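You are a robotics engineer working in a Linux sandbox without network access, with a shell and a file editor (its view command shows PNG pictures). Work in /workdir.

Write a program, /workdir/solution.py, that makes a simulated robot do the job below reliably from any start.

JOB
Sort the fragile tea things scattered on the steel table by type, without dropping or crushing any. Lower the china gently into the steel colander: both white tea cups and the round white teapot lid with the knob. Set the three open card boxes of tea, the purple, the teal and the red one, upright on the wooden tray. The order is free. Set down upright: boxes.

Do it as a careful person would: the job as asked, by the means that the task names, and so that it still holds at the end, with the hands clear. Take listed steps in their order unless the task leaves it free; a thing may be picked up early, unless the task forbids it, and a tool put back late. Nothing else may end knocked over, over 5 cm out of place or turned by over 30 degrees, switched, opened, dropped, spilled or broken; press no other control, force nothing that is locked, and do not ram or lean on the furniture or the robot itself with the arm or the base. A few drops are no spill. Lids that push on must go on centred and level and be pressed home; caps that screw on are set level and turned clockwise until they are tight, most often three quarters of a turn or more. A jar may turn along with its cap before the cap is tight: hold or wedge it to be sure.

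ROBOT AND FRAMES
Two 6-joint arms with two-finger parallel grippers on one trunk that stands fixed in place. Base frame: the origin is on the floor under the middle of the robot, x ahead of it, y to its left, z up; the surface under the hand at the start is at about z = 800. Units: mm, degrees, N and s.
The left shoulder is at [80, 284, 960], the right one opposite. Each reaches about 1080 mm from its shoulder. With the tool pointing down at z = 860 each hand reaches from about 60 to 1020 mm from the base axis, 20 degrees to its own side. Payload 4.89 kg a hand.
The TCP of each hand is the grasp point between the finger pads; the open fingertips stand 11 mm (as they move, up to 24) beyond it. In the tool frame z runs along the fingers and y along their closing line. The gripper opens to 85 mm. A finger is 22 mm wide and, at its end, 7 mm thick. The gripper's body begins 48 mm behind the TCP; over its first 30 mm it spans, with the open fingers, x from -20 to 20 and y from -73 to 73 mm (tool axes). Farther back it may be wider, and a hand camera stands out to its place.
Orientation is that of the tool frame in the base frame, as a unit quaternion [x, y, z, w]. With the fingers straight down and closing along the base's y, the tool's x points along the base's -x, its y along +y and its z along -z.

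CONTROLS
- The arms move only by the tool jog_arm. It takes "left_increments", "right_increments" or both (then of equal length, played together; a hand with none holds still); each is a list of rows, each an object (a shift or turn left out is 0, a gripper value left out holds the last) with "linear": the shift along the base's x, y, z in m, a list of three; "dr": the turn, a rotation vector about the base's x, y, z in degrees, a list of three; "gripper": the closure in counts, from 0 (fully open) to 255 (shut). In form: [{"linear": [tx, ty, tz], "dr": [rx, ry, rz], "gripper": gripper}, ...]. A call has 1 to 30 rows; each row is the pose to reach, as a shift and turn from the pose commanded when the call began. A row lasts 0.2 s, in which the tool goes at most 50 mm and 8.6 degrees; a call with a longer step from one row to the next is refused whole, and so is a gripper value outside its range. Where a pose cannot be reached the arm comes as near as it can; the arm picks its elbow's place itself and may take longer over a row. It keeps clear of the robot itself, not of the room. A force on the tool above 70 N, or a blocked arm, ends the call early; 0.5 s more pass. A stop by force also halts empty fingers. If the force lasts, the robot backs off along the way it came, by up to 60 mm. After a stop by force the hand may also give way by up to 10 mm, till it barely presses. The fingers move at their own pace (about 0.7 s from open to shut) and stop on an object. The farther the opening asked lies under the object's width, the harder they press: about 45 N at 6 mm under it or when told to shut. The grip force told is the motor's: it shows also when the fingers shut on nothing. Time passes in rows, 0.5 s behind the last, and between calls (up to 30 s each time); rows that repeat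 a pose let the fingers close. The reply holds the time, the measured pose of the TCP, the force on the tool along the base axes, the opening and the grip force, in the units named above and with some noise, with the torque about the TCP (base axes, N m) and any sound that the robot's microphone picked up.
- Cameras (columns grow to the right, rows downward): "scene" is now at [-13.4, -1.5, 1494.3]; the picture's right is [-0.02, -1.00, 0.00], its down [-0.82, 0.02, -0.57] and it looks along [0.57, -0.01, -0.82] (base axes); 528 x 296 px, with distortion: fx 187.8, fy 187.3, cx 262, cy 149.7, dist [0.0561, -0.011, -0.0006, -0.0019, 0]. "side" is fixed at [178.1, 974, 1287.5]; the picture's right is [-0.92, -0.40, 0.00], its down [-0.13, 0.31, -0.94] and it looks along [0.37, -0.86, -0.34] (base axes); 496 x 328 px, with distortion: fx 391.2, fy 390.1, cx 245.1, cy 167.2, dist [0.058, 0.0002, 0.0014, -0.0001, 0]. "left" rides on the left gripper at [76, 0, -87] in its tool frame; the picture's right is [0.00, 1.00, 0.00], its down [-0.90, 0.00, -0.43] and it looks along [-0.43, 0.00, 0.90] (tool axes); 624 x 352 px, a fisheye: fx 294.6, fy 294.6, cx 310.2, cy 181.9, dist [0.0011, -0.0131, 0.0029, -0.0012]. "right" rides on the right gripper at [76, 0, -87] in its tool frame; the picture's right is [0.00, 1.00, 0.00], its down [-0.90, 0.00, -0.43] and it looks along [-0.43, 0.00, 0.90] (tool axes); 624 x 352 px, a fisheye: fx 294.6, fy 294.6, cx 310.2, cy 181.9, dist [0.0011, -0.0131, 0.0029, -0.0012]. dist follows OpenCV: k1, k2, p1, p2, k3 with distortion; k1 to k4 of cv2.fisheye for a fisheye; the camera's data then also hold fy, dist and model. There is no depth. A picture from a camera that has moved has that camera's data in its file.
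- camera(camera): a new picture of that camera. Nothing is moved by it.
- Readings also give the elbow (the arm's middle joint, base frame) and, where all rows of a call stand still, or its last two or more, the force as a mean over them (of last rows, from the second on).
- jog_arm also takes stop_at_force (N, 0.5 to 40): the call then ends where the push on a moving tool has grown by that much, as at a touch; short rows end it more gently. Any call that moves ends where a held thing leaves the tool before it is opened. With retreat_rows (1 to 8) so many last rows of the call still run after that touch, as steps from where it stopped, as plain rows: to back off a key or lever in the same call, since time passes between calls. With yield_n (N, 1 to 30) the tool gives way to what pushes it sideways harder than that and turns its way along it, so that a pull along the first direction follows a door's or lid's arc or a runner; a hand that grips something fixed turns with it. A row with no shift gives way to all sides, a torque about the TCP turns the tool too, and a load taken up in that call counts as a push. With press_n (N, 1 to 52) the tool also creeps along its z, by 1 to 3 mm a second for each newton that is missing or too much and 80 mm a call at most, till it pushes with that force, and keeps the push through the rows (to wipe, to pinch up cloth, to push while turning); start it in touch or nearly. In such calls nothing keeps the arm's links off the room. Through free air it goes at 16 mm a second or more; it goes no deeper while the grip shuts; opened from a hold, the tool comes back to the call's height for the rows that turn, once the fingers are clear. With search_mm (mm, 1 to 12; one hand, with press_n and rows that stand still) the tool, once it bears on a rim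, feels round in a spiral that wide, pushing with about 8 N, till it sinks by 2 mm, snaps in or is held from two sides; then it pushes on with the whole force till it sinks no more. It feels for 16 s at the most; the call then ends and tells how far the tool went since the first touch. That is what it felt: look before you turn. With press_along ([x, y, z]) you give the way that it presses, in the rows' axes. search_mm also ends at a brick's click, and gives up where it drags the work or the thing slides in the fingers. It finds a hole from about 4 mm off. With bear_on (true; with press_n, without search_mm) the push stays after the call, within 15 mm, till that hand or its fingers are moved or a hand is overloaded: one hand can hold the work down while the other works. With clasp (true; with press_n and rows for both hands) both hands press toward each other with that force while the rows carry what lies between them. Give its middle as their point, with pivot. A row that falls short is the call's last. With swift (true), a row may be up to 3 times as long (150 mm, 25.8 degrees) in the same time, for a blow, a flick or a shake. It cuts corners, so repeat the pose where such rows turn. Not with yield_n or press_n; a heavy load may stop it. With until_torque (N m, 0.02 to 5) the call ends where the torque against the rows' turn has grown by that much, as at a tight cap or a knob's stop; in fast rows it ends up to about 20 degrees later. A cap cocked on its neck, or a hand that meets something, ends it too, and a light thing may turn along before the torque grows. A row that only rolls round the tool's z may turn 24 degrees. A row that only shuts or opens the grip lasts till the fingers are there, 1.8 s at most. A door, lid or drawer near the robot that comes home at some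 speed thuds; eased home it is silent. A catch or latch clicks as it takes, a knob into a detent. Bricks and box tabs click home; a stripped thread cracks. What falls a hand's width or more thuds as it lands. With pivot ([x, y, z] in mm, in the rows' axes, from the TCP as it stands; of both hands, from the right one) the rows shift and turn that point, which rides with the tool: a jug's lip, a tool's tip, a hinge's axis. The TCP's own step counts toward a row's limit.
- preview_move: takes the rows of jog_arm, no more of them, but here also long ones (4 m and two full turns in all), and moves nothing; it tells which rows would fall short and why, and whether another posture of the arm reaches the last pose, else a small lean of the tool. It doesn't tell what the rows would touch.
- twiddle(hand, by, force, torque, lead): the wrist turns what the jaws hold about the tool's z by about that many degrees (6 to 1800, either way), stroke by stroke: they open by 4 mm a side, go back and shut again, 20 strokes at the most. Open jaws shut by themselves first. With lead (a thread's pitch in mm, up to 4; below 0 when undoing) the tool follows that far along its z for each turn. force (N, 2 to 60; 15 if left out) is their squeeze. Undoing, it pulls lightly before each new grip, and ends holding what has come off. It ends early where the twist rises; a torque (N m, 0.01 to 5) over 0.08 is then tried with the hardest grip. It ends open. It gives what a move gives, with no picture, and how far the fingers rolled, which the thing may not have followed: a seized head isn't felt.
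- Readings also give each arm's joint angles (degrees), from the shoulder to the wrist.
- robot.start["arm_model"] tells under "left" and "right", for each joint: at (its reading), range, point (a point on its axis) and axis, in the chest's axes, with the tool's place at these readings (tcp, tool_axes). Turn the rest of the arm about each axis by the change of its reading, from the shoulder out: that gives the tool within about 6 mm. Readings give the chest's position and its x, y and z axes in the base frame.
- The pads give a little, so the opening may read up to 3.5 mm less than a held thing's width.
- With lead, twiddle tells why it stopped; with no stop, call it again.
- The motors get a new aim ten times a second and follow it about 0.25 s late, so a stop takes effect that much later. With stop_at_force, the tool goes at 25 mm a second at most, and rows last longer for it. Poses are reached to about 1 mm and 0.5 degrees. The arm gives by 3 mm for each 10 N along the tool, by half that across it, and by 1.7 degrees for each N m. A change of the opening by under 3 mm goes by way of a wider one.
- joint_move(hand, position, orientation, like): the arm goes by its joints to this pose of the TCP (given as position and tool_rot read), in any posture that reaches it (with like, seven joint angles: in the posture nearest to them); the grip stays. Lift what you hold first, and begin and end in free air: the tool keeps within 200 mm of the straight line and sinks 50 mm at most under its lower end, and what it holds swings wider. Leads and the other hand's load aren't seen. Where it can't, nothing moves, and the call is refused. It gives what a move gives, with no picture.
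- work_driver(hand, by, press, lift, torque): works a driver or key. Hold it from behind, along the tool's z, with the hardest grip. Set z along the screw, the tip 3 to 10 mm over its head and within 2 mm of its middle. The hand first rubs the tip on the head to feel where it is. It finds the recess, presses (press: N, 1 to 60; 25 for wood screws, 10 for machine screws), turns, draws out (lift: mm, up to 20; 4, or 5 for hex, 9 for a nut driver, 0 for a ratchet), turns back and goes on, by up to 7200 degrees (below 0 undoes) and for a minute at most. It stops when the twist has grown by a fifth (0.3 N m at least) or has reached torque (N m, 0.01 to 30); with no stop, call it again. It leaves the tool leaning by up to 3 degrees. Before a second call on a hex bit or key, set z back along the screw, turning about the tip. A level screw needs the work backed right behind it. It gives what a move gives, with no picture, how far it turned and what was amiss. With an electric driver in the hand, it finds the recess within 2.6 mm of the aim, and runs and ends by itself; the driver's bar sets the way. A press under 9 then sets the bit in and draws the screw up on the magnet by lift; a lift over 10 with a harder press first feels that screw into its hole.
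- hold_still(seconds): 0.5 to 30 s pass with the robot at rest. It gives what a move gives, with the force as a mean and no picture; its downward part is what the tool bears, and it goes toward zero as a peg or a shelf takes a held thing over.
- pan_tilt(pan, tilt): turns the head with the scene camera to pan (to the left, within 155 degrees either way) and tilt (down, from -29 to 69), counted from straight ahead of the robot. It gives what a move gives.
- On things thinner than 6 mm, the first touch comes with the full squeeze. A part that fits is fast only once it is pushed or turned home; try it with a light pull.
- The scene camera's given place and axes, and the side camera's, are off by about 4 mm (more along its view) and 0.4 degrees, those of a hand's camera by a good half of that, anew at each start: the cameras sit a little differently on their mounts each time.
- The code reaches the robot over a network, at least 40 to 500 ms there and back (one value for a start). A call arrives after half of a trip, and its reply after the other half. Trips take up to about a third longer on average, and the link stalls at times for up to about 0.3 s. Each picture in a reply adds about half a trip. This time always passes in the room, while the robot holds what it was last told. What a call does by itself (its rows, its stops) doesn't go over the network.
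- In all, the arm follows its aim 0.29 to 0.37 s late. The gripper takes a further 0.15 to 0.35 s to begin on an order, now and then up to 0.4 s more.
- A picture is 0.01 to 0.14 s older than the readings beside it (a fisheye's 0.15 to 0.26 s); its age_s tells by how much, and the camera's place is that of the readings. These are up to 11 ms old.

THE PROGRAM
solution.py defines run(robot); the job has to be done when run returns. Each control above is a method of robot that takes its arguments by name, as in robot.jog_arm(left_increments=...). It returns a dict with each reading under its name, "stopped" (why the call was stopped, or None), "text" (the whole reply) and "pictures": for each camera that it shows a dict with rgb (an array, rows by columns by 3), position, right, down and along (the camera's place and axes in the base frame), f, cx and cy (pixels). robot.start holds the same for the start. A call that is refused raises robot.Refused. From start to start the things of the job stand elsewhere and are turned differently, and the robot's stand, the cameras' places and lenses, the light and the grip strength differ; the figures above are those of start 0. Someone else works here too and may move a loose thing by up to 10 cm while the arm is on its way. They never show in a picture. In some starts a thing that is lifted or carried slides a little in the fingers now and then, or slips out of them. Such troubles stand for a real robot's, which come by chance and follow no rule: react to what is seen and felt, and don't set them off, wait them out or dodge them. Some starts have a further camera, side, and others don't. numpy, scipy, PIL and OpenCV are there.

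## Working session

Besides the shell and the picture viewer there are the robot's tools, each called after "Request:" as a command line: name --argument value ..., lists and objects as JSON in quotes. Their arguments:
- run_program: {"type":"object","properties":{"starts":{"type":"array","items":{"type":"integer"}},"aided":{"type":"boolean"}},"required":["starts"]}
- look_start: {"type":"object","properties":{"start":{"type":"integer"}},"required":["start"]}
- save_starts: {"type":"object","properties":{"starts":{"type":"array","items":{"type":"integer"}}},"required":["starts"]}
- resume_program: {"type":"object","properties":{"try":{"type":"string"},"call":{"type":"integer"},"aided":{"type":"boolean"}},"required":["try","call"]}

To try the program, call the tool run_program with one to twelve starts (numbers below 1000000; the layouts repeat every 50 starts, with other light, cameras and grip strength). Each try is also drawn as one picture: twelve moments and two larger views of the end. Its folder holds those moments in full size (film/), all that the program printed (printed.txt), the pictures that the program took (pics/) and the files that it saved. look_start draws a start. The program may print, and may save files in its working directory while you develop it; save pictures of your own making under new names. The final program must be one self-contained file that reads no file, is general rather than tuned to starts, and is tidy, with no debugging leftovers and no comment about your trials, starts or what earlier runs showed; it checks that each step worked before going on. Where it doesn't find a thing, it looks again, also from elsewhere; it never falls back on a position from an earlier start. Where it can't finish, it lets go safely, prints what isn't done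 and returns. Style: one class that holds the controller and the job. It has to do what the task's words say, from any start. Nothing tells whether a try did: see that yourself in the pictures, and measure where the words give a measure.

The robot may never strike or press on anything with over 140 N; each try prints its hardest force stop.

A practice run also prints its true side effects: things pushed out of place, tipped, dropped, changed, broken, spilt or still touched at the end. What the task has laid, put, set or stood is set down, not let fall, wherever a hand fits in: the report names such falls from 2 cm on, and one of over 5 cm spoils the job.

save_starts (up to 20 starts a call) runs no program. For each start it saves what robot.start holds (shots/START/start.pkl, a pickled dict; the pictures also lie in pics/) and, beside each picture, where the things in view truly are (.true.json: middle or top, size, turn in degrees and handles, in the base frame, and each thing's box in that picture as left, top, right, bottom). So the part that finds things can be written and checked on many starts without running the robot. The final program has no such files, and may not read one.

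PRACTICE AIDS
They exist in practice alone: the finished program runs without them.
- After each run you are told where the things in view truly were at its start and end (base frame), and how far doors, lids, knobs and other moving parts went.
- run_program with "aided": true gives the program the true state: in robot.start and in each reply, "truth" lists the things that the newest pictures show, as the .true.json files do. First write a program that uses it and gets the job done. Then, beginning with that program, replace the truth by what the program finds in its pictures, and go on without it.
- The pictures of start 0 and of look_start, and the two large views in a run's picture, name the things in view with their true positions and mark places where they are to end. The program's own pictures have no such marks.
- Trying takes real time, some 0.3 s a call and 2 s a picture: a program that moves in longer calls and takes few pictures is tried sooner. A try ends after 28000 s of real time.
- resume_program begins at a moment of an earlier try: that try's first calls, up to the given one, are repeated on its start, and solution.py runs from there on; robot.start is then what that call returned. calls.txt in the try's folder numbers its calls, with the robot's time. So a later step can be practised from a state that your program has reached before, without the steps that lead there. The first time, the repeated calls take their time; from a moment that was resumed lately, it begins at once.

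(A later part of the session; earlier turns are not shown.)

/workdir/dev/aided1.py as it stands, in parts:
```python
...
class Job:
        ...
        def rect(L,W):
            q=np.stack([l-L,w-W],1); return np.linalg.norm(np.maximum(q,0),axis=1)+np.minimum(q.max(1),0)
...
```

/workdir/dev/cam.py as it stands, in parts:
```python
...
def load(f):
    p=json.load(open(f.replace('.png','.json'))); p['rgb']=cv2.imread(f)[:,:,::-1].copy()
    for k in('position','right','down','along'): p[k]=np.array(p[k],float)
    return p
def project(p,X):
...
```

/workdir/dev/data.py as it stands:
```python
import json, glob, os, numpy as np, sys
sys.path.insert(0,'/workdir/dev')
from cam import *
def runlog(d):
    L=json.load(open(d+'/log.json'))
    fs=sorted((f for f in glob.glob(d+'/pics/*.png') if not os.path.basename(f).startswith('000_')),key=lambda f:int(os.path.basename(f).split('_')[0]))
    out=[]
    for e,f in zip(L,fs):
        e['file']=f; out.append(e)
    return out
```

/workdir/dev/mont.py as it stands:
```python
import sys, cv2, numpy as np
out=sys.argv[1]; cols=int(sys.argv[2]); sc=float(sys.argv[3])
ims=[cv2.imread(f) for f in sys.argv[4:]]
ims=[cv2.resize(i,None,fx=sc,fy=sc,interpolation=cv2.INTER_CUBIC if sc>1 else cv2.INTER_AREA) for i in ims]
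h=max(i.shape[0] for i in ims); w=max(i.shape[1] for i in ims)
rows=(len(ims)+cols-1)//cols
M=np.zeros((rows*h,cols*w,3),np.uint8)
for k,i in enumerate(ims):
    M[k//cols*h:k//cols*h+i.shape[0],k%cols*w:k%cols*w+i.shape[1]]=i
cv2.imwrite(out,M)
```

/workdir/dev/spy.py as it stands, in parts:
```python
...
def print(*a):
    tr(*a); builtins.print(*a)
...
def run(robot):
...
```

```bash
cd /workdir; python3 - <<'E'
import sys,subprocess; sys.path.insert(0,'dev')
from data import *
L=runlog('runs/008_start3')
print([(i,e['cam'][0],e['tag'].split('<')[0]+'/'+([x for x in e['tag'].split('<') if x in('approach','place')] or [''])[0],e['held']) for i,e in enumerate(L)])
subprocess.run(['python3','dev/mont.py','view/a.png','2','1']+[e['file'] for e in L[:8]])
subprocess.run(['python3','dev/mont.py','view/b.png','3','0.85']+[e['file'] for e in L[12:16]+L[20:31]])
E
```

```text
[(0, 'l', 'survey/', None), (1, 'r', 'survey/', None), (2, 'l', 'survey/', None), (3, 'r', 'survey/', None), (4, 'l', 'survey/', None), (5, 'r', 'survey/', None), (6, 'l', 'survey/', None), (7, 'r', 'survey/', None), (8, 'r', 'refind/approach', None), (9, 'r', 'refind/approach', None), (10, 'r', 'refind/place', 'box'), (11, 'r', 'refind/place', None), (12, 'r', 'refind/approach', None), (13, 'r', 'refind/approach', None), (14, 'r', 'refind/place', 'box'), (15, 'r', 'refind/place', None), (16, 'r', 'refind/approach', None), (17, 'r', 'refind/approach', None), (18, 'r', 'refind/place', 'box'), (19, 'r', 'refind/place', None), (20, 'l', 'refind/approach', None), (21, 'l', 'refind/approach', None), (22, 'l', 'refind/place', 'lid'), (23, 'l', 'place/place', None), (24, 'l', 'refind/approach', None), (25, 'l', 'refind/approach', None), (26, 'l', 'refind/place', 'cup'), (27, 'l', 'place/place', None), (28, 'l',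 'refind/approach', None), (29, 'l', 'refind/approach', None), (30, 'l', 'refind/place', 'cup'), (31, 'l', 'place/place', None), (32, 'l', 'survey/', None), (33, 'r', 'survey/', None), (34, 'l', 'survey/', None), (35, 'r', 'survey/', None), (36, 'l', 'survey/', None), (37, 'r', 'survey/', None), (38, 'l', 'survey/', None), (39, 'r', 'survey/', None)]
```

View /workdir/view/a.png

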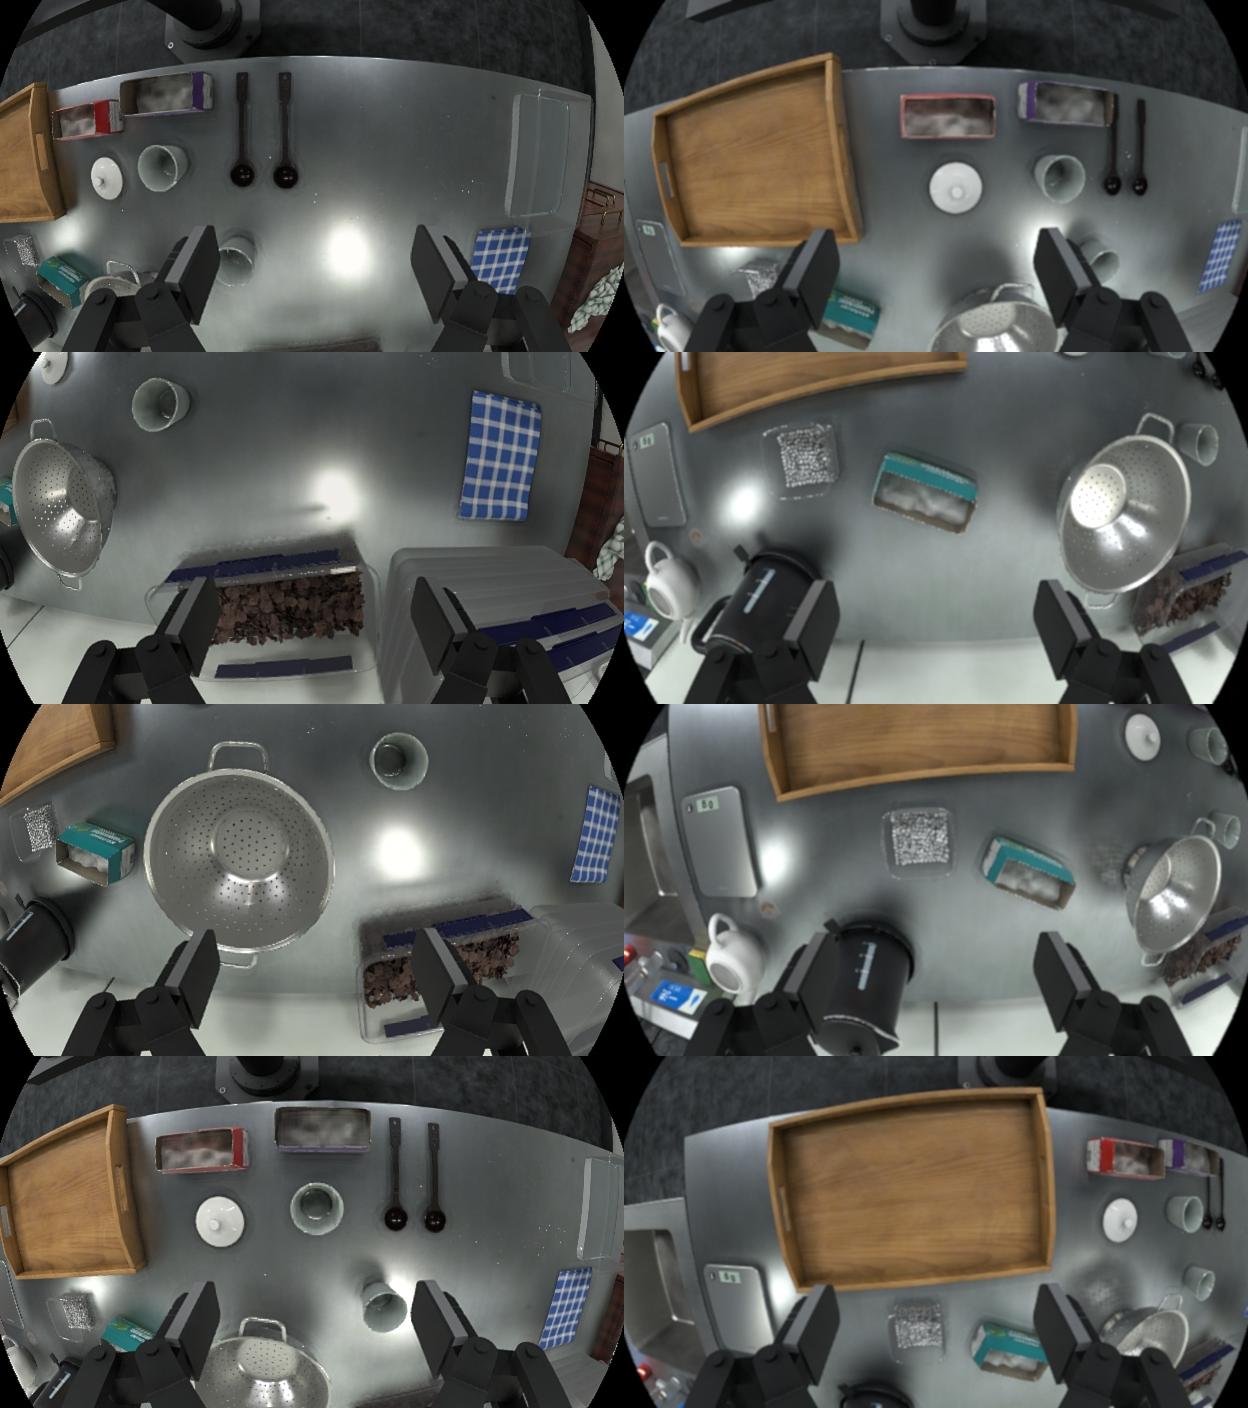

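View /workdir/view/b.png

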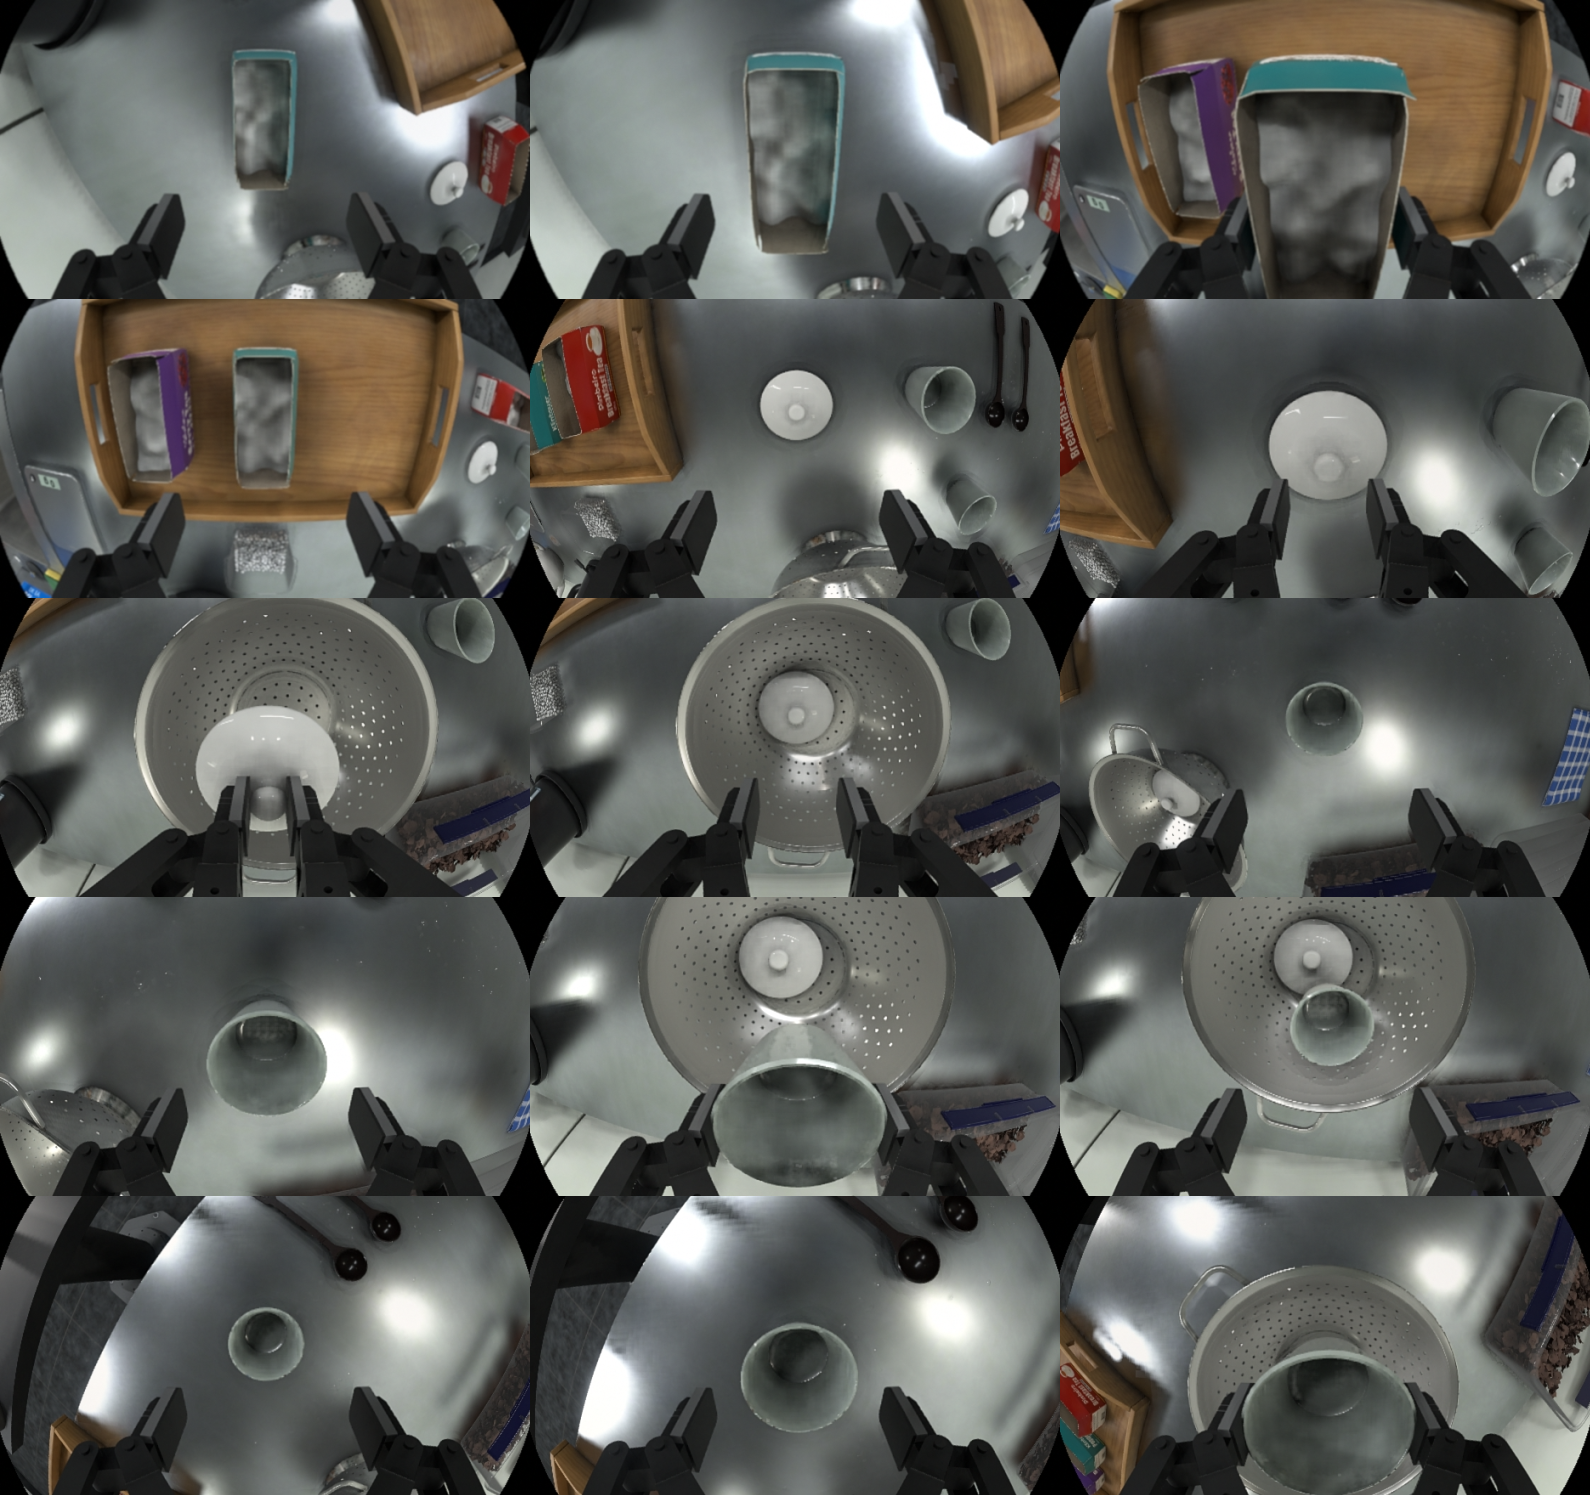

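```bash
cd /workdir; cat > dev/rectview.py <<'E'
import sys; sys.path.insert(0,'dev')
from data import *
def hd(a): return np.array([np.cos(np.radians(a)),np.sin(np.radians(a)),0])
L=runlog('runs/008_start4')
rows=[]
for z in (835,850,862):
    r=[]
    for i in (1,7):
        e=L[i]; t=[t for t in e['truth'] if t['name']=='wooden tray'][0]
        r.append(rect(load(e['file']),[*t['centre'][:2],z],hd(t['yaw']),hd(t['yaw']+90),(-260,260),(-180,180),1,grid=0))
        cv2.rectangle(r[-1],(30,25),(490,335),(0,255,0),1)
    e=L[4]; t=[t for t in e['truth'] if t['name']=='colander'][0]
    r.append(rect(load(e['file']),[*t['centre'][:2],915+(z-835)/2.7],hd(t['yaw']),hd(t['yaw']+90),(-180,180),(-180,180),1,grid=10))
    rows.append(np.hstack(r))
cv2.imwrite('view/a.png',np.vstack(rows))
print(t, [t for t in L[1]['truth'] if t['name']=='wooden tray'][0])
E
python3 dev/rectview.py
```

```text
{'name': 'colander', 'centre': [790.0, 80.0, 862.0], 'size': [300.0, 236.0, 125.0], 'yaw': -90.0, 'tilt': 0, 'foot_top_z': [800.0, 925.0], 'handles': [[790.0, -67.0, 921.0], [790.0, 227.0, 921.0]]} {'name': 'wooden tray', 'centre': [520.0, -320.0, 831.0], 'size': [460.0, 310.0, 62.0], 'yaw': -90.0, 'tilt': 0, 'foot_top_z': [800.0, 862.0], 'handles': [[520.0, -96.0, 856.0], [520.0, -545.0, 856.0]]}
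```

View /workdir/view/a.png

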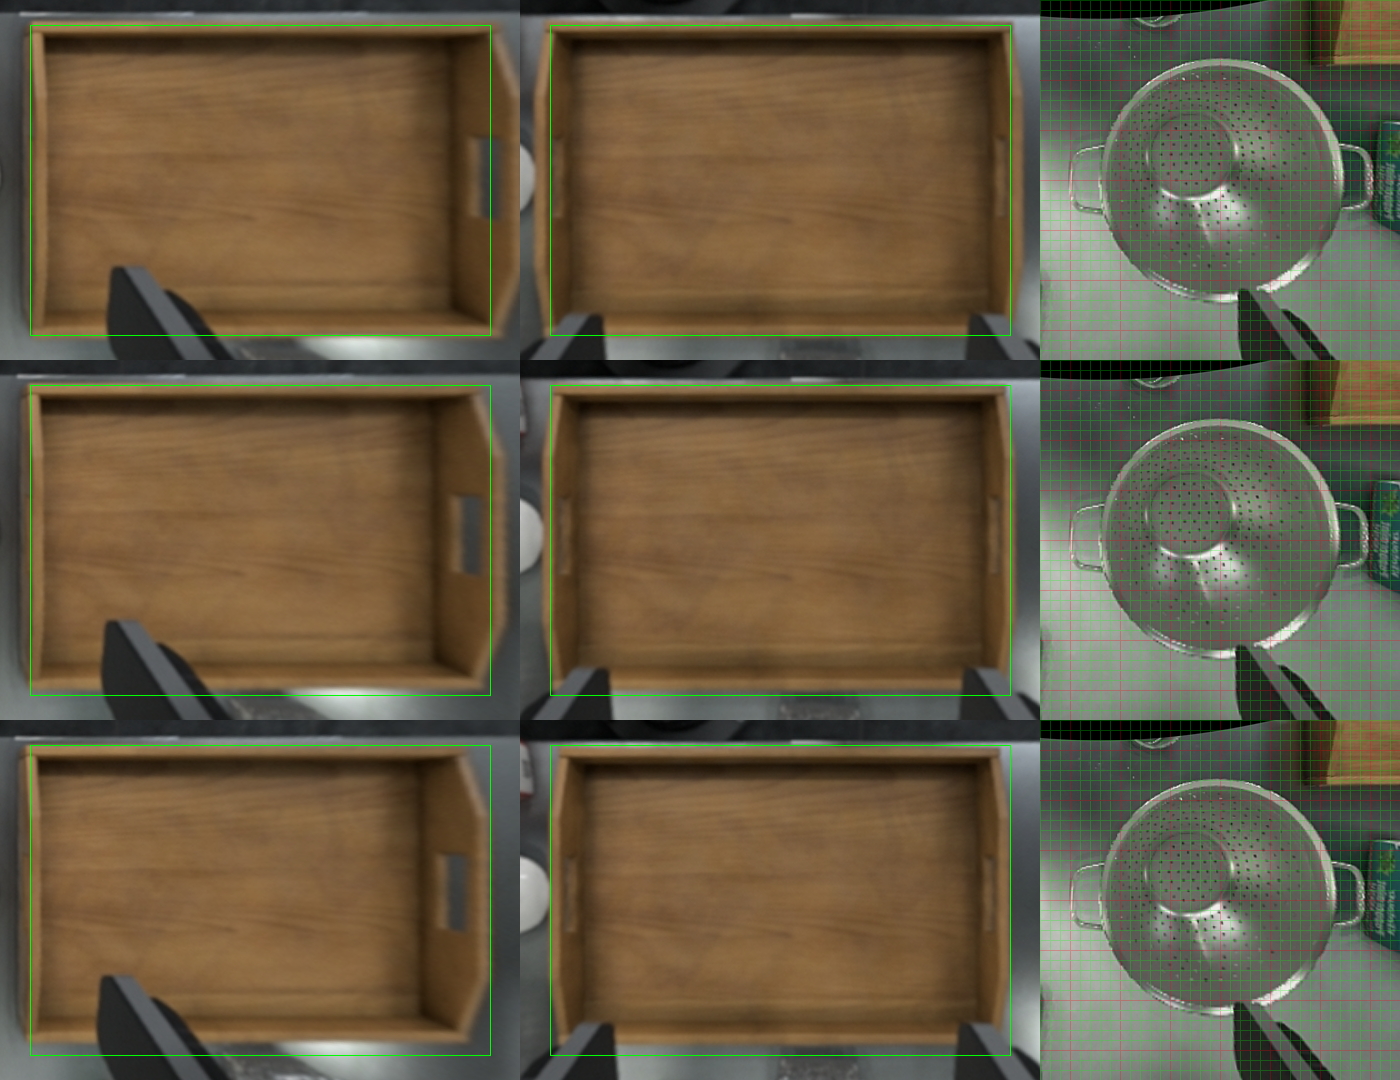

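```bash
cd /workdir; cat > dev/vis0.py <<'E'
import sys; sys.path.insert(0,'/workdir/dev')
from data import *
from types import SimpleNamespace as NS
from scipy.spatial.transform import Rotation
names={'tea box':'box','tea cup':'cup','teapot lid':'lid','colander':'colander','wooden tray':'tray'}
def hd(a): return np.array([np.cos(np.radians(a)),np.sin(np.radians(a))])
def tip(gap): return float(np.interp(gap, (0, 20, 42, 65, 75, 85), (24, 23.5, 22, 18, 15.5, 11)))
def mkview(e):
    p=load(e['file']); h,w=p['rgb'].shape[:2]
    m=np.zeros((h,w),np.uint8); cv2.circle(m,(round(p['cx']),round(p['cy'])),round(1.04*p['f']),255,-1)
    R=Rotation.from_quat(e['rot']).as_matrix(); T=np.array(e['tcp']); half=e['gap']/2; t=tip(e['gap'])
    def blank(pts):
        cv2.fillConvexPoly(m,cv2.convexHull(project(p,pts).round().astype(np.int32)),0)
    for s in(-1,1):
        for x,ys,zs in((13,(half-2,half+16),(t+2,t-50)),(22,(half-14,half+42),(t-42,t-90))):
            blank(T+np.array([(sx*x,s*y,z) for sx in(-1,1) for y in np.linspace(*ys,3) for z in np.linspace(*zs,3)])@R.T)
    if e['held']:
        l,wd,lo,hi={'box':(78,36,-64,22),'cup':(41,41,-60,16),'lid':(47,47,-48,-25)}[e['held']]
        yaw=e['pose'][3]
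        if e['held']=='box': ring=[(a*l,b*wd) for a in np.linspace(-1,1,5) for b in(-1,1)]
        else: ring=[l*hd(a) for a in range(0,360,20)]
        blank(np.array([T+(*(a*hd(yaw)+b*hd(yaw+90)),z) for a,b in ring for z in(lo,hi)]))
    p['mask']=m; p['img']=p['rgb'].astype(np.float32)
    return p
if __name__=='__main__':
    L=runlog(sys.argv[1]); ims=[]
    for i in (0,10,14,21,22,23,26,30,18):
        p=mkview(L[i]); im=p['rgb'][:,:,::-1].copy()
        im=(255*(im/255.)**.7).astype(np.uint8)
        cv2.drawContours(im,cv2.findContours(p['mask'],cv2.RETR_LIST,cv2.CHAIN_APPROX_NONE)[0],-1,(0,255,0),1); ims.append(im)
    cv2.imwrite('view/a.png',cv2.resize(np.vstack([np.hstack(ims[i:i+3]) for i in(0,3,6)]),None,fx=.8,fy=.8,interpolation=cv2.INTER_AREA))
E
python3 dev/vis0.py runs/008_start10
```

```text
(no output)
```

View /workdir/view/a.png

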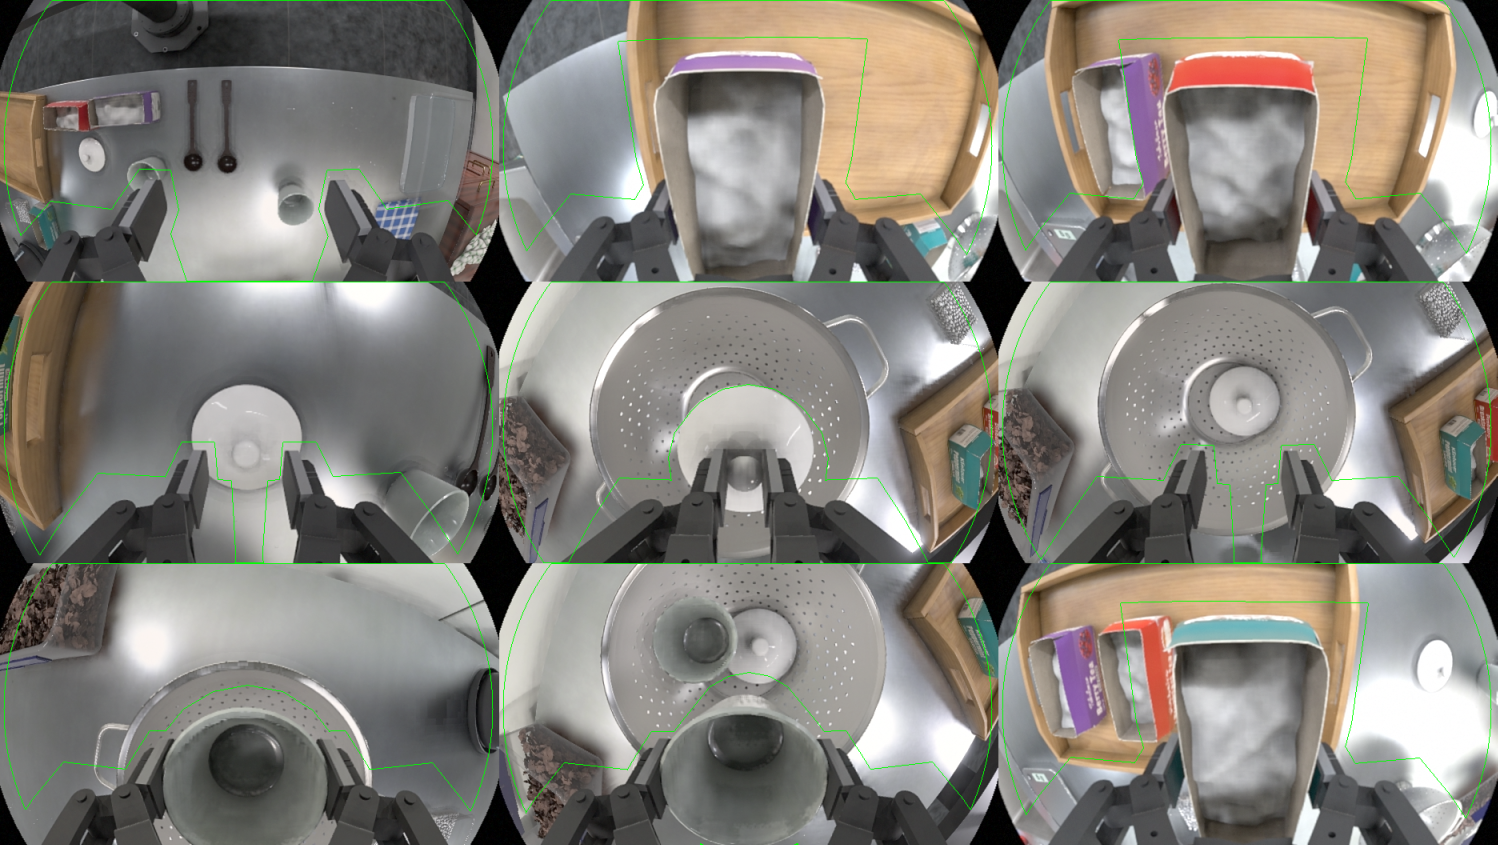

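```bash
cd /workdir; python3 - <<'E'
s=open('dev/vis0.py').read()
a=s.index("    for s in(-1,1):"); b=s.index("    p['mask']=m")
s=s[:a]+'''    for s in(-1,1):
        for x,ys,zs in((12,(half-1,half+16),(t+1,t-50)),(20,(half-8,half+36),(t-44,t-90))):
            blank(T+np.array([(sx*x,s*y,z) for sx in(-1,1) for y in np.linspace(*ys,3) for z in np.linspace(*zs,3)])@R.T)
    if e['held']:
        yaw=e['pose'][3]
        if e['held']=='box': pts=[(a*l,b*w,z) for a in np.linspace(-1,1,5) for b in(-1,1) for l,w,z in((68,29,18),(73,34,0),(73,34,-62))]
        else: pts=[(*(r*hd(a)),z) for a in range(0,360,20) for r,z in({'cup':((40,13),(31,-58)),'lid':((46,-46),(46,-38))}[e['held']])]
        blank(np.array([T+(*(a*hd(yaw)+b*hd(yaw+90)),z) for a,b,z in pts]))
'''+s[b:]
s=s[:s.index("if __name__")]
s+='''
PAR=dict(eps=1.0,hp=3.0,s0=0.7,s1=1.0,pw=4,prior=0.15,gam=1)
def field(views,z,origin,shape,res):
    X,Y=np.meshgrid(origin[0]+res*np.arange(shape[1]),origin[1]+res*np.arange(shape[0]))
    P=np.stack([X,Y,np.full(X.shape,z)],-1)
    F=np.zeros((*shape,2),np.float32); W=np.zeros(shape,np.float32)
    for p in views:
        uv=project(p,P).astype(np.float32)
        im=cv2.remap(p['img'],uv,None,cv2.INTER_LINEAR,borderMode=cv2.BORDER_REPLICATE)
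        ok=cv2.erode(cv2.remap(p['mask'],uv,None,cv2.INTER_NEAREST),np.ones((5,5)))>0
        d=P-p['position']; w=(ok*(d[...,2]**2/(d*d).sum(-1))**(PAR['pw']/2)).astype(np.float32)
        hp=cv2.GaussianBlur(im,(0,0),PAR['s0'])-cv2.GaussianBlur(im,(0,0),PAR['hp'])
        gx,gy=cv2.Sobel(hp,-1,1,0)/8,cv2.Sobel(hp,-1,0,1)/8
        T=np.stack([(gx*gx-gy*gy).mean(-1),(2*gx*gy).mean(-1),(gx*gx+gy*gy).mean(-1)],-1)
        T=cv2.GaussianBlur(T,(0,0),PAR['s1'])
        F+=T[...,:2]*(w/(T[...,2]+PAR['eps']**2))[...,None]; W+=w
    return F,W
OUT={'box':(76,65,26.5),'cup':(68,36.3,36.3),'lid':(6,43,43),'colander':(122,117,117),'tray':(48,230,152)}
def template(kind,yaw,res):
    z,l,w=OUT[kind]
    def line(a,b):
        a,b=np.array(a,float),np.array(b,float); n=int(np.linalg.norm(b-a)*2/res)+1
        return np.c_[np.linspace(a,b,n),np.full(n,np.arctan2(*(b-a)[::-1])+np.pi/2)]
    if kind in('box','tray'):
        parts=[line((-l+4,s*w),(l-4,s*w)) for s in(-1,1)]+[line((s*l,-w+4),(s*l,w-4)) for s in(-1,1)]*(2 if kind=='box' else 1)
    else:
        a=np.linspace(0,2*np.pi,int(4*np.pi*l/res),endpoint=False); parts=[np.c_[l*np.cos(a),l*np.sin(a),a]]
        if kind=='colander':
            for s in(-1,1): parts+=[line((s*147,-22),(s*147,22)),line((s*120,31),(s*142,29)),line((s*120,-31),(s*142,-29))]
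    q=np.vstack(parts); c,s=hd(yaw); xy=q[:,:2]@np.array([[c,s],[-s,c]]); a=2*(q[:,2]+np.radians(yaw))
    R=int(np.hypot(*q[:,:2].T).max()/res)+3
    K=np.zeros((2*R+1,2*R+1,3),np.float32)
    f=xy/res+R; i=np.floor(f).astype(int); f-=i
    for dx in(0,1):
        for dy in(0,1):
            np.add.at(K,(i[:,1]+dy,i[:,0]+dx),np.c_[np.cos(a),np.sin(a),np.ones(len(a))]*(abs(1-dx-f[:,0])*abs(1-dy-f[:,1]))[:,None]/len(a))
    return K,R
def scoremap(views,kind,lo,hi,res,yaws):
    R=template(kind,0,res)[1]
    n=((np.array(hi)-lo)/res).astype(int)+1
    F,W=field(views,800+OUT[kind][0],np.array(lo)-R*res,(n[1]+2*R,n[0]+2*R),res)
    S=[]
    for y in yaws:
        K,_=template(kind,y,res)
        S.append(cv2.matchTemplate(F,np.ascontiguousarray(K[...,:2]),cv2.TM_CCORR)/(cv2.matchTemplate(W,np.ascontiguousarray(K[...,2]),cv2.TM_CCORR)+PAR['prior']))
    S=np.array(S); return S.max(0),np.array(yaws)[S.argmax(0)]
def peaks(S,Yw,lo,res,n,rad):
    S=S.copy(); o=[]
    for _ in range(n):
        i,j=np.unravel_index(S.argmax(),S.shape); o.append((np.array(lo)+res*np.array([j,i]),Yw[i,j],float(S[i,j]))); cv2.circle(S,(int(j),int(i)),int(rad/res),-1,-1)
    return o
'''
open('dev/vis0.py','w').write(s)
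E
cat > dev/t_survey.py <<'E'
from vis0 import *
import time
for a in sys.argv[2:]:
    k,v=a.split('='); PAR[k]=float(v)
for d in sorted(glob.glob('/workdir/runs/00[78]_start*')):
    L=runlog(d)[:8]; V=[mkview(e) for e in L]
    T={(t['name'],tuple(t['centre'])):t for e in L for t in e['truth']}.values()
    o=d[-7:]; t0=time.time()
    for kind in sys.argv[1].split(','):
        res={'tray':4,'colander':3}.get(kind,2); yaws={'box':range(0,180,4),'tray':range(0,180,2),'colander':range(0,180,6)}.get(kind,[0])
        lo,hi=(300,-600),(1080,720)
        S,Y=scoremap(V,kind,lo,hi,res,list(yaws))
        tt=[t for t in T if names.get(t['name'])==kind]
        P=peaks(S,Y,lo,res,len(tt)+2,50)
        o+=f' | {kind}'
        for xy,yaw,s in P:
            t=min(tt,key=lambda t:np.linalg.norm(xy-t['centre'][:2])); e=np.linalg.norm(xy-t['centre'][:2])
            o+=f' {s:.2f}'+(f'(e{e:.0f}'+(f",{(yaw-t['yaw']+90)%180-90:.0f}" if len(yaws)>1 else '')+')' if e<15 else f'X{xy[0]},{xy[1]}')
    print(o,round(time.time()-t0,1))
E
cd dev; python3 t_survey.py cup,lid; python3 t_survey.py box;  python3 t_survey.py tray,colander
```

```text
_start1 | cup 0.79(e1) 0.62(e4) 0.39X514,48 0.37X526,214 | lid 0.92(e1) 0.36X508,40 0.33X722,366 2.5
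start10 | cup 0.84(e1) 0.77(e4) 0.39X564,64 0.37X778,-204 | lid 0.92(e4) 0.46X674,542 0.37X614,236 2.6
start16 | cup 0.80(e6) 0.80(e3) 0.38X454,54 0.32X478,228 | lid 0.93(e4) 0.42X574,226 0.38X726,298 2.5
start17 | cup 0.82(e1) 0.65(e1) 0.36X546,18 0.32X548,204 | lid 0.91(e3) 0.41X740,138 0.34X864,462 2.4
start18 | cup 0.82(e1) 0.80(e2) 0.41X558,86 0.38X482,160 | lid 0.86(e1) 0.39X488,166 0.39X600,192 2.4
_start2 | cup 0.80(e6) 0.79(e3) 0.39X450,-6 0.39X770,-244 | lid 0.93(e2) 0.42X600,236 0.35X772,-242 2.4
_start3 | cup 0.86(e4) 0.79(e4) 0.42X406,168 0.38X536,44 | lid 0.93(e1) 0.49X524,204 0.41X400,172 2.4
_start4 | cup 0.83(e1) 0.81(e3) 0.39X508,0 0.39X770,-214 | lid 0.91(e4) 0.42X694,432 0.34X778,-210 2.4
_start5 | cup 0.77(e2) 0.72(e3) 0.35X504,180 0.34X780,-178 | lid 0.92(e1) 0.42X642,230 0.34X854,440 2.6
_start1 | box 0.70(e4,0) 0.68(e1,-2) 0.67(e2,1) 0.39X518,424 0.37X520,368 5.2
start10 | box 0.71(e4,1) 0.71(e4,-1) 0.68(e3,-1) 0.37X480,320 0.36X344,-574 4.6
start16 | box 0.74(e3,0) 0.71(e5,1) 0.67(e3,-2) 0.35X474,370 0.34X476,310 5.0
start17 | box 0.71(e3,1) 0.69(e3,-1) 0.68(e1,1) 0.45X810,708 0.38X478,-6 4.9
start18 | box 0.74(e3,2) 0.70(e3,2) 0.66(e0,-1) 0.39X482,326 0.34X480,380 5.1
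_start2 | box 0.74(e1,0) 0.72(e4,0) 0.64(e4,2) 0.40X476,324 0.37X476,382 4.5
_start3 | box 0.76(e3,2) 0.73(e2,-1) 0.71(e4,-2) 0.43X320,-332 0.40X328,138 4.2
_start4 | box 0.74(e1,1) 0.66(e4,-1) 0.60(e3,-2) 0.35X438,384 0.35X334,272 3.9
_start5 | box 0.71(e2,0) 0.70(e4,2) 0.68(e1,0) 0.43X472,126 0.37X478,380 4.3
_start1 | tray 0.87(e4,0) 0.57X596,-228 0.51X568,-280 | colander 0.68(e6,0) 0.29X345,-183 0.28X576,-594 4.8
start10 | tray 0.85(e7,-1) 0.60X536,-312 0.59X836,-404 | colander 0.65(e4,-1) 0.35X303,-189 0.32X303,66 4.5
start16 | tray 0.87(e8,0) 0.60X560,-280 0.49X520,-324 | colander 0.69(e6,0) 0.33X303,-189 0.31X309,-276 4.4
start17 | tray 0.84(e4,1) 0.57X580,-380 0.50X300,432 | colander 0.65(e4,-1) 0.27X312,-300 0.26X339,54 4.4
start18 | tray 0.86(e4,0) 0.55X560,-276 0.51X520,-320 | colander 0.70(e6,-3) 0.34X300,66 0.33X306,-183 4.5
_start2 | tray 0.87(e6,0) 0.56X556,-272 0.49X868,-332 | colander 0.71(e6,-3) 0.34X303,-186 0.32X300,-282 4.9
_start3 | tray 0.86(e3,1) 0.56X496,-324 0.48X508,-420 | colander 0.72(e1,1) 0.28X969,495 0.26X492,-273 4.9
_start4 | tray 0.85(e4,0) 0.55X508,-272 0.50X824,-400 | colander 0.70(e4,0) 0.29X966,492 0.26X1014,510 4.8
_start5 | tray 0.86(e4,0) 0.57X552,-280 0.51X524,-320 | colander 0.68(e3,2) 0.33X303,-189 0.31X300,69 4.6
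```

```bash
cd /workdir/dev; cat > t_close.py <<'E'
from vis0 import *
import collections
for a in sys.argv[1:]:
    k,v=a.split('='); PAR[k]=float(v)
R=collections.defaultdict(list)
for d in sorted(glob.glob('/workdir/runs/00[78]_start*')):
    L=runlog(d)
    for e in L:
        if e['tag'].startswith('survey'): continue
        p=mkview(e); tcp=np.array(e['tcp'])
        if e['held']: kinds=['tray'] if e['held']=='box' else ['colander']
        else: kinds=['box'] if e['cam']=='right' else ['cup','lid']
        tt=[t for t in e['truth'] if names.get(t['name']) in kinds]
        if not tt: print('none',e['file']); continue
        t=min(tt,key=lambda t:np.linalg.norm(tcp[:2]-t['centre'][:2])); kind=names[t['name']]
        OUT0=dict(OUT); OUT[kind]=(OUT[kind][0]+t['foot_top_z'][0]-800,*OUT[kind][1:])
        rad=120 if e['held'] else 50; res={'tray':3,'colander':1.5}.get(kind,1)
        c=np.array(t['centre'][:2]); lo=c-rad
        yaws=t['yaw']+np.array({'box':range(-20,21,2),'tray':range(-20,21,2),'colander':range(-24,25,6)}.get(kind,[0]))
        S,Y=scoremap([p],kind,lo,c+rad,res,list(yaws)); OUT.update(OUT0)
        (xy,yaw,s),(_,_,s2)=peaks(S,Y,lo,res,2,15)
        er=xy-c; y=e['pose'][3]
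        key=kind+(' held '+e['held'] if e['held'] else ' placed' if 'place' in e['tag'] else ' high' if tcp[2]>990 else ' low')
        R[key].append((s,s2,er@hd(y),er@hd(y+90),yaw-t['yaw'],e['file']))
for k in sorted(R):
    A=np.array([r[:5] for r in R[k]])
    print(f"{k:20s} n{len(A):3d} score min {A[:,0].min():.2f} med {np.median(A[:,0]):.2f} second max {A[:,1].max():.2f} minmargin {(A[:,0]-A[:,1]).min():.2f} along {A[:,2].mean():.1f}±{A[:,2].std():.1f} max {abs(A[:,2]).max():.1f} across {A[:,3].mean():.1f}±{A[:,3].std():.1f} max {abs(A[:,3]).max():.1f} yaw max {abs(A[:,4]).max():.0f}")
    for r in R[k]:
        if np.hypot(r[2],r[3])>7: print('    ',np.round(r[:5],2),r[5])
E
python3 t_close.py
```

```text
box high             n 28 score min 0.72 med 0.76 second max 0.59 minmargin 0.17 along -0.7±3.1 max 6.8 across -0.8±1.8 max 4.0 yaw max 2
box low              n 28 score min 0.60 med 0.73 second max 0.66 minmargin 0.07 along 0.7±3.2 max 6.4 across -0.5±1.6 max 3.6 yaw max 2
box placed           n 27 score min 0.72 med 0.76 second max 0.70 minmargin 0.07 along 1.1±2.3 max 6.0 across -0.5±1.6 max 4.0 yaw max 2
colander held cup    n 18 score min 0.45 med 0.56 second max 0.50 minmargin 0.04 along 0.1±4.4 max 9.1 across -0.4±2.7 max 5.7 yaw max 18
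     [ 0.6   0.5  -4.82 -5.75  0.  ] /workdir/runs/008_start16/pics/123_left.png
     [ 0.47  0.43  7.49 -0.41  0.  ] /workdir/runs/008_start17/pics/125_left.png
     [ 0.45  0.41  9.12 -0.09 -6.  ] /workdir/runs/008_start3/pics/108_left.png
colander held lid    n  9 score min 0.47 med 0.60 second max 0.49 minmargin 0.05 along 1.8±2.1 max 4.5 across -2.3±3.0 max 5.2 yaw max 12
cup high             n 18 score min 0.66 med 0.74 second max 0.38 minmargin 0.31 along -2.3±1.8 max 6.7 across -0.7±1.9 max 4.4 yaw max 0
cup low              n 18 score min 0.63 med 0.71 second max 0.36 minmargin 0.30 along -1.3±1.3 max 3.6 across -0.8±1.2 max 3.1 yaw max 0
cup placed           n 18 score min 0.40 med 0.66 second max 0.40 minmargin 0.09 along -0.7±2.2 max 5.6 across -0.3±2.3 max 4.5 yaw max 0
lid high             n  9 score min 0.84 med 0.84 second max 0.32 minmargin 0.52 along -0.8±1.6 max 3.0 across -0.6±1.2 max 2.3 yaw max 0
lid low              n  9 score min 0.76 med 0.78 second max 0.35 minmargin 0.40 along -0.2±1.8 max 3.5 across -0.4±0.7 max 1.2 yaw max 0
lid placed           n  9 score min 0.79 med 0.81 second max 0.42 minmargin 0.38 along -0.8±1.5 max 4.0 across -0.5±1.3 max 2.0 yaw max 0
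tray held box        n 27 score min 0.32 med 0.37 second max 0.47 minmargin 0.00 along 53.0±13.7 max 81.0 across -1.2±7.8 max 24.0 yaw max 10
     [ 0.36  0.36 54.   -3.   -4.  ] /workdir/runs/007_start1/pics/029_right.png
     [ 0.39  0.39 48.    0.    0.  ] /workdir/runs/007_start1/pics/048_right.png
     [  0.4    0.39  75.   -18.     4.  ] /workdir/runs/007_start1/pics/067_right.png
     [ 0.36  0.32 42.42  0.64 -2.  ] /workdir/runs/008_start10/pics/031_right.png
     [ 0.36  0.34 53.8   5.48  8.  ] /workdir/runs/008_start10/pics/051_right.png
     [ 0.5   0.47 40.87 -8.71  0.  ] /workdir/runs/008_start10/pics/070_right.png
     [ 0.37  0.32 75.   -6.    0.  ] /workdir/runs/008_start16/pics/028_right.png
     [ 0.39  0.37 45.   -3.    2.  ] /workdir/runs/008_start16/pics/047_right.png
     [ 0.39  0.37 42.   -6.    2.  ] /workdir/runs/008_start16/pics/066_right.png
     [ 0.35  0.33 42.89  2.32 -2.  ] /workdir/runs/008_start17/pics/028_right.png
     [ 0.36  0.36 47.88 -4.55  0.  ] /workdir/runs/008_start17/pics/047_right.png
     [ 0.39  0.38 38.99 -3.14  2.  ] /workdir/runs/008_start17/pics/066_right.png
     [ 0.33  0.33 42.   -6.   -2.  ] /workdir/runs/008_start18/pics/028_right.png
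     [ 0.39  0.39 48.    3.    0.  ] /workdir/runs/008_start18/pics/047_right.png
     [  0.39   0.38  78.   -24.     2.  ] /workdir/runs/008_start18/pics/066_right.png
     [ 0.37  0.36 54.    0.   -4.  ] /workdir/runs/008_start2/pics/051_right.png
     [ 0.36  0.34 81.    3.    2.  ] /workdir/runs/008_start2/pics/070_right.png
     [ 0.38  0.38 69.    0.    4.  ] /workdir/runs/008_start2/pics/089_right.png
     [ 0.35  0.32 39.64  5.57  0.  ] /workdir/runs/008_start3/pics/029_right.png
     [ 0.32  0.31 55.89 19.2  10.  ] /workdir/runs/008_start3/pics/049_right.png
     [ 0.37  0.33 39.1  -1.09  2.  ] /workdir/runs/008_start3/pics/070_right.png
     [ 0.36  0.35 39.    3.   -2.  ] /workdir/runs/008_start4/pics/029_right.png
     [ 0.37  0.36 69.    9.    4.  ] /workdir/runs/008_start4/pics/048_right.png
     [ 0.38  0.37 75.   -3.    0.  ] /workdir/runs/008_start4/pics/067_right.png
     [ 0.36  0.34 42.    3.   -2.  ] /workdir/runs/008_start5/pics/029_right.png
     [ 0.4   0.37 48.    0.    0.  ] /workdir/runs/008_start5/pics/048_right.png
     [ 0.49  0.46 45.    0.    2.  ] /workdir/runs/008_start5/pics/067_right.png
```

```bash
cd /workdir/dev; cat > t_cal.py <<'E'
from vis0 import *
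import vis0
def cases(kind):
    for d in sorted(glob.glob('/workdir/runs/00[78]_start*')):
        for e in runlog(d):
            if e['tag'].startswith('survey') or e['cam']=='right': continue
            tt=[t for t in e['truth'] if names.get(t['name'])==kind and np.linalg.norm(np.subtract(t['centre'][:2],e['tcp'][:2]))<70 and t['foot_top_z'][0]<801]
            if tt and (kind=='colander' or not e['held']): yield e,tt[0]
for kind,zs,rs in(('colander',(119,122,125),(110,112,114,116,118,120)),('cup',(66,68,70),(34.5,35.5,36.3,37,38)),('lid',(3,6,9),(42,43,44))):
    C=[(mkview(e),e,t) for e,t in cases(kind)][::2 if kind=='colander' else 1]
    for z in zs:
        o=f'{kind} z{z}'
        for r in rs:
            OUT[kind]=(z,r,r); A=[]
            for p,e,t in C:
                c=np.array(t['centre'][:2]); S,Y=scoremap([p],kind,c-15,c+15,1,[t['yaw']]); (xy,_,s),=peaks(S,Y,c-15,1,1,1)
                A.append((s,(xy-c)@hd(e['pose'][3]),(xy-c)@hd(e['pose'][3]+90)))
            A=np.array(A); o+=f' | r{r} s{A[:,0].mean():.2f} {A[:,1].mean():.1f} rms{np.sqrt((A[:,1:]**2).sum(1).mean()):.1f}'
        print(o,flush=True)
E
python3 t_cal.py
```

```text
colander z119 | r110 s0.52 -5.4 rms7.5 | r112 s0.54 -4.7 rms6.1 | r114 s0.56 -3.2 rms4.9 | r116 s0.56 -1.6 rms4.4 | r118 s0.56 -0.8 rms4.1 | r120 s0.56 1.1 rms4.2
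colander z122 | r110 s0.54 -5.3 rms6.8 | r112 s0.55 -3.9 rms5.8 | r114 s0.56 -2.5 rms5.0 | r116 s0.56 -1.6 rms4.5 | r118 s0.56 0.1 rms4.3 | r120 s0.55 1.7 rms3.9
colander z125 | r110 s0.55 -4.4 rms6.1 | r112 s0.56 -3.0 rms5.5 | r114 s0.56 -1.8 rms4.9 | r116 s0.56 -1.1 rms4.8 | r118 s0.55 0.8 rms4.3 | r120 s0.54 1.7 rms3.6
cup z66 | r34.5 s0.68 -1.2 rms2.8 | r35.5 s0.70 -1.2 rms3.0 | r36.3 s0.72 -1.2 rms2.8 | r37 s0.72 -0.9 rms2.5 | r38 s0.73 -0.3 rms2.1
cup z68 | r34.5 s0.69 -1.8 rms3.1 | r35.5 s0.71 -1.9 rms3.2 | r36.3 s0.72 -1.8 rms3.0 | r37 s0.72 -1.5 rms2.7 | r38 s0.73 -0.7 rms2.1
cup z70 | r34.5 s0.70 -2.4 rms3.6 | r35.5 s0.72 -2.3 rms3.3 | r36.3 s0.72 -2.2 rms3.1 | r37 s0.73 -1.9 rms2.9 | r38 s0.72 -1.1 rms2.2
lid z3 | r42 s0.80 0.8 rms2.9 | r43 s0.81 0.4 rms2.4 | r44 s0.81 0.3 rms2.1
lid z6 | r42 s0.80 -0.1 rms2.4 | r43 s0.81 -0.5 rms2.1 | r44 s0.81 -1.0 rms2.3
lid z9 | r42 s0.81 -1.2 rms2.4 | r43 s0.81 -1.3 rms2.5 | r44 s0.81 -2.0 rms3.0
```

```bash
cd /workdir/dev; python3 - <<'E'
s=open('vis0.py').read()
s=s.replace("F+=T[...,:2]*(w/(T[...,2]+PAR['eps']**2))[...,None]","F+=T[...,:2]*(w/(T[...,2]+PAR['k']*cv2.GaussianBlur(T[...,2],(0,0),PAR['sn'])+PAR['eps']**2))[...,None]")
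s=s.replace("gam=1)","k=0,sn=3)")
open('vis0.py','w').write(s)
s=open('t_cal.py').read()
s=s.replace("import vis0\n","for a in sys.argv[1:]:\n    k,v=a.split('='); PAR[k]=float(v)\n").replace("(119,122,125)","(122,125)").replace("(66,68,70)","(67,69)").replace("(3,6,9)","(4,6)")
open('t_cal.py','w').write(s)
E
python3 t_cal.py k=1 sn=3 eps=0.7 & python3 t_cal.py k=3 sn=3 eps=1 > /tmp/b.txt; wait; echo; cat /tmp/b.txt
```

```text
colander z122 | r110 s0.29 -5.0 rms6.8 | r112 s0.31 -3.0 rms4.8 | r114 s0.31 -2.1 rms4.7 | r116 s0.31 -2.2 rms5.3 | r118 s0.32 -1.9 rms3.9 | r120 s0.33 -0.3 rms2.6
colander z125 | r110 s0.30 -4.3 rms5.8 | r112 s0.30 -3.1 rms4.8 | r114 s0.31 -3.1 rms5.7 | r116 s0.31 -2.4 rms4.9 | r118 s0.32 -1.4 rms2.9 | r120 s0.32 1.0 rms3.5
cup z67 | r34.5 s0.35 -1.5 rms4.0 | r35.5 s0.39 -0.6 rms2.9 | r36.3 s0.42 -1.0 rms2.6 | r37 s0.45 -0.8 rms2.0 | r38 s0.46 -0.2 rms1.9
cup z69 | r34.5 s0.37 -1.7 rms4.0 | r35.5 s0.41 -1.4 rms2.9 | r36.3 s0.44 -1.5 rms2.5 | r37 s0.46 -1.3 rms2.1 | r38 s0.44 -0.7 rms1.9
lid z4 | r42 s0.44 -1.6 rms2.4 | r43 s0.52 -0.2 rms1.8 | r44 s0.54 0.3 rms2.0
lid z6 | r42 s0.47 -1.4 rms2.4 | r43 s0.54 -0.5 rms2.0 | r44 s0.53 -0.0 rms2.0

colander z122 | r110 s0.16 -5.1 rms6.9 | r112 s0.17 -3.2 rms5.5 | r114 s0.17 -2.2 rms4.9 | r116 s0.17 -2.0 rms5.2 | r118 s0.18 -2.1 rms4.1 | r120 s0.19 -0.3 rms2.6
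colander z125 | r110 s0.17 -4.6 rms6.5 | r112 s0.17 -3.3 rms5.0 | r114 s0.17 -3.2 rms6.0 | r116 s0.18 -2.3 rms4.9 | r118 s0.19 -1.6 rms3.1 | r120 s0.18 0.7 rms3.4
cup z67 | r34.5 s0.19 -1.5 rms4.4 | r35.5 s0.21 -0.7 rms3.2 | r36.3 s0.24 -0.8 rms2.7 | r37 s0.26 -0.9 rms2.0 | r38 s0.27 -0.2 rms1.9
cup z69 | r34.5 s0.20 -1.7 rms4.1 | r35.5 s0.23 -1.3 rms3.0 | r36.3 s0.25 -1.5 rms2.6 | r37 s0.27 -1.2 rms2.1 | r38 s0.25 -0.6 rms2.0
lid z4 | r42 s0.25 -1.7 rms2.5 | r43 s0.31 -0.2 rms1.8 | r44 s0.33 0.3 rms2.0
lid z6 | r42 s0.27 -1.6 rms2.4 | r43 s0.32 -0.5 rms2.1 | r44 s0.32 0.0 rms1.9
```

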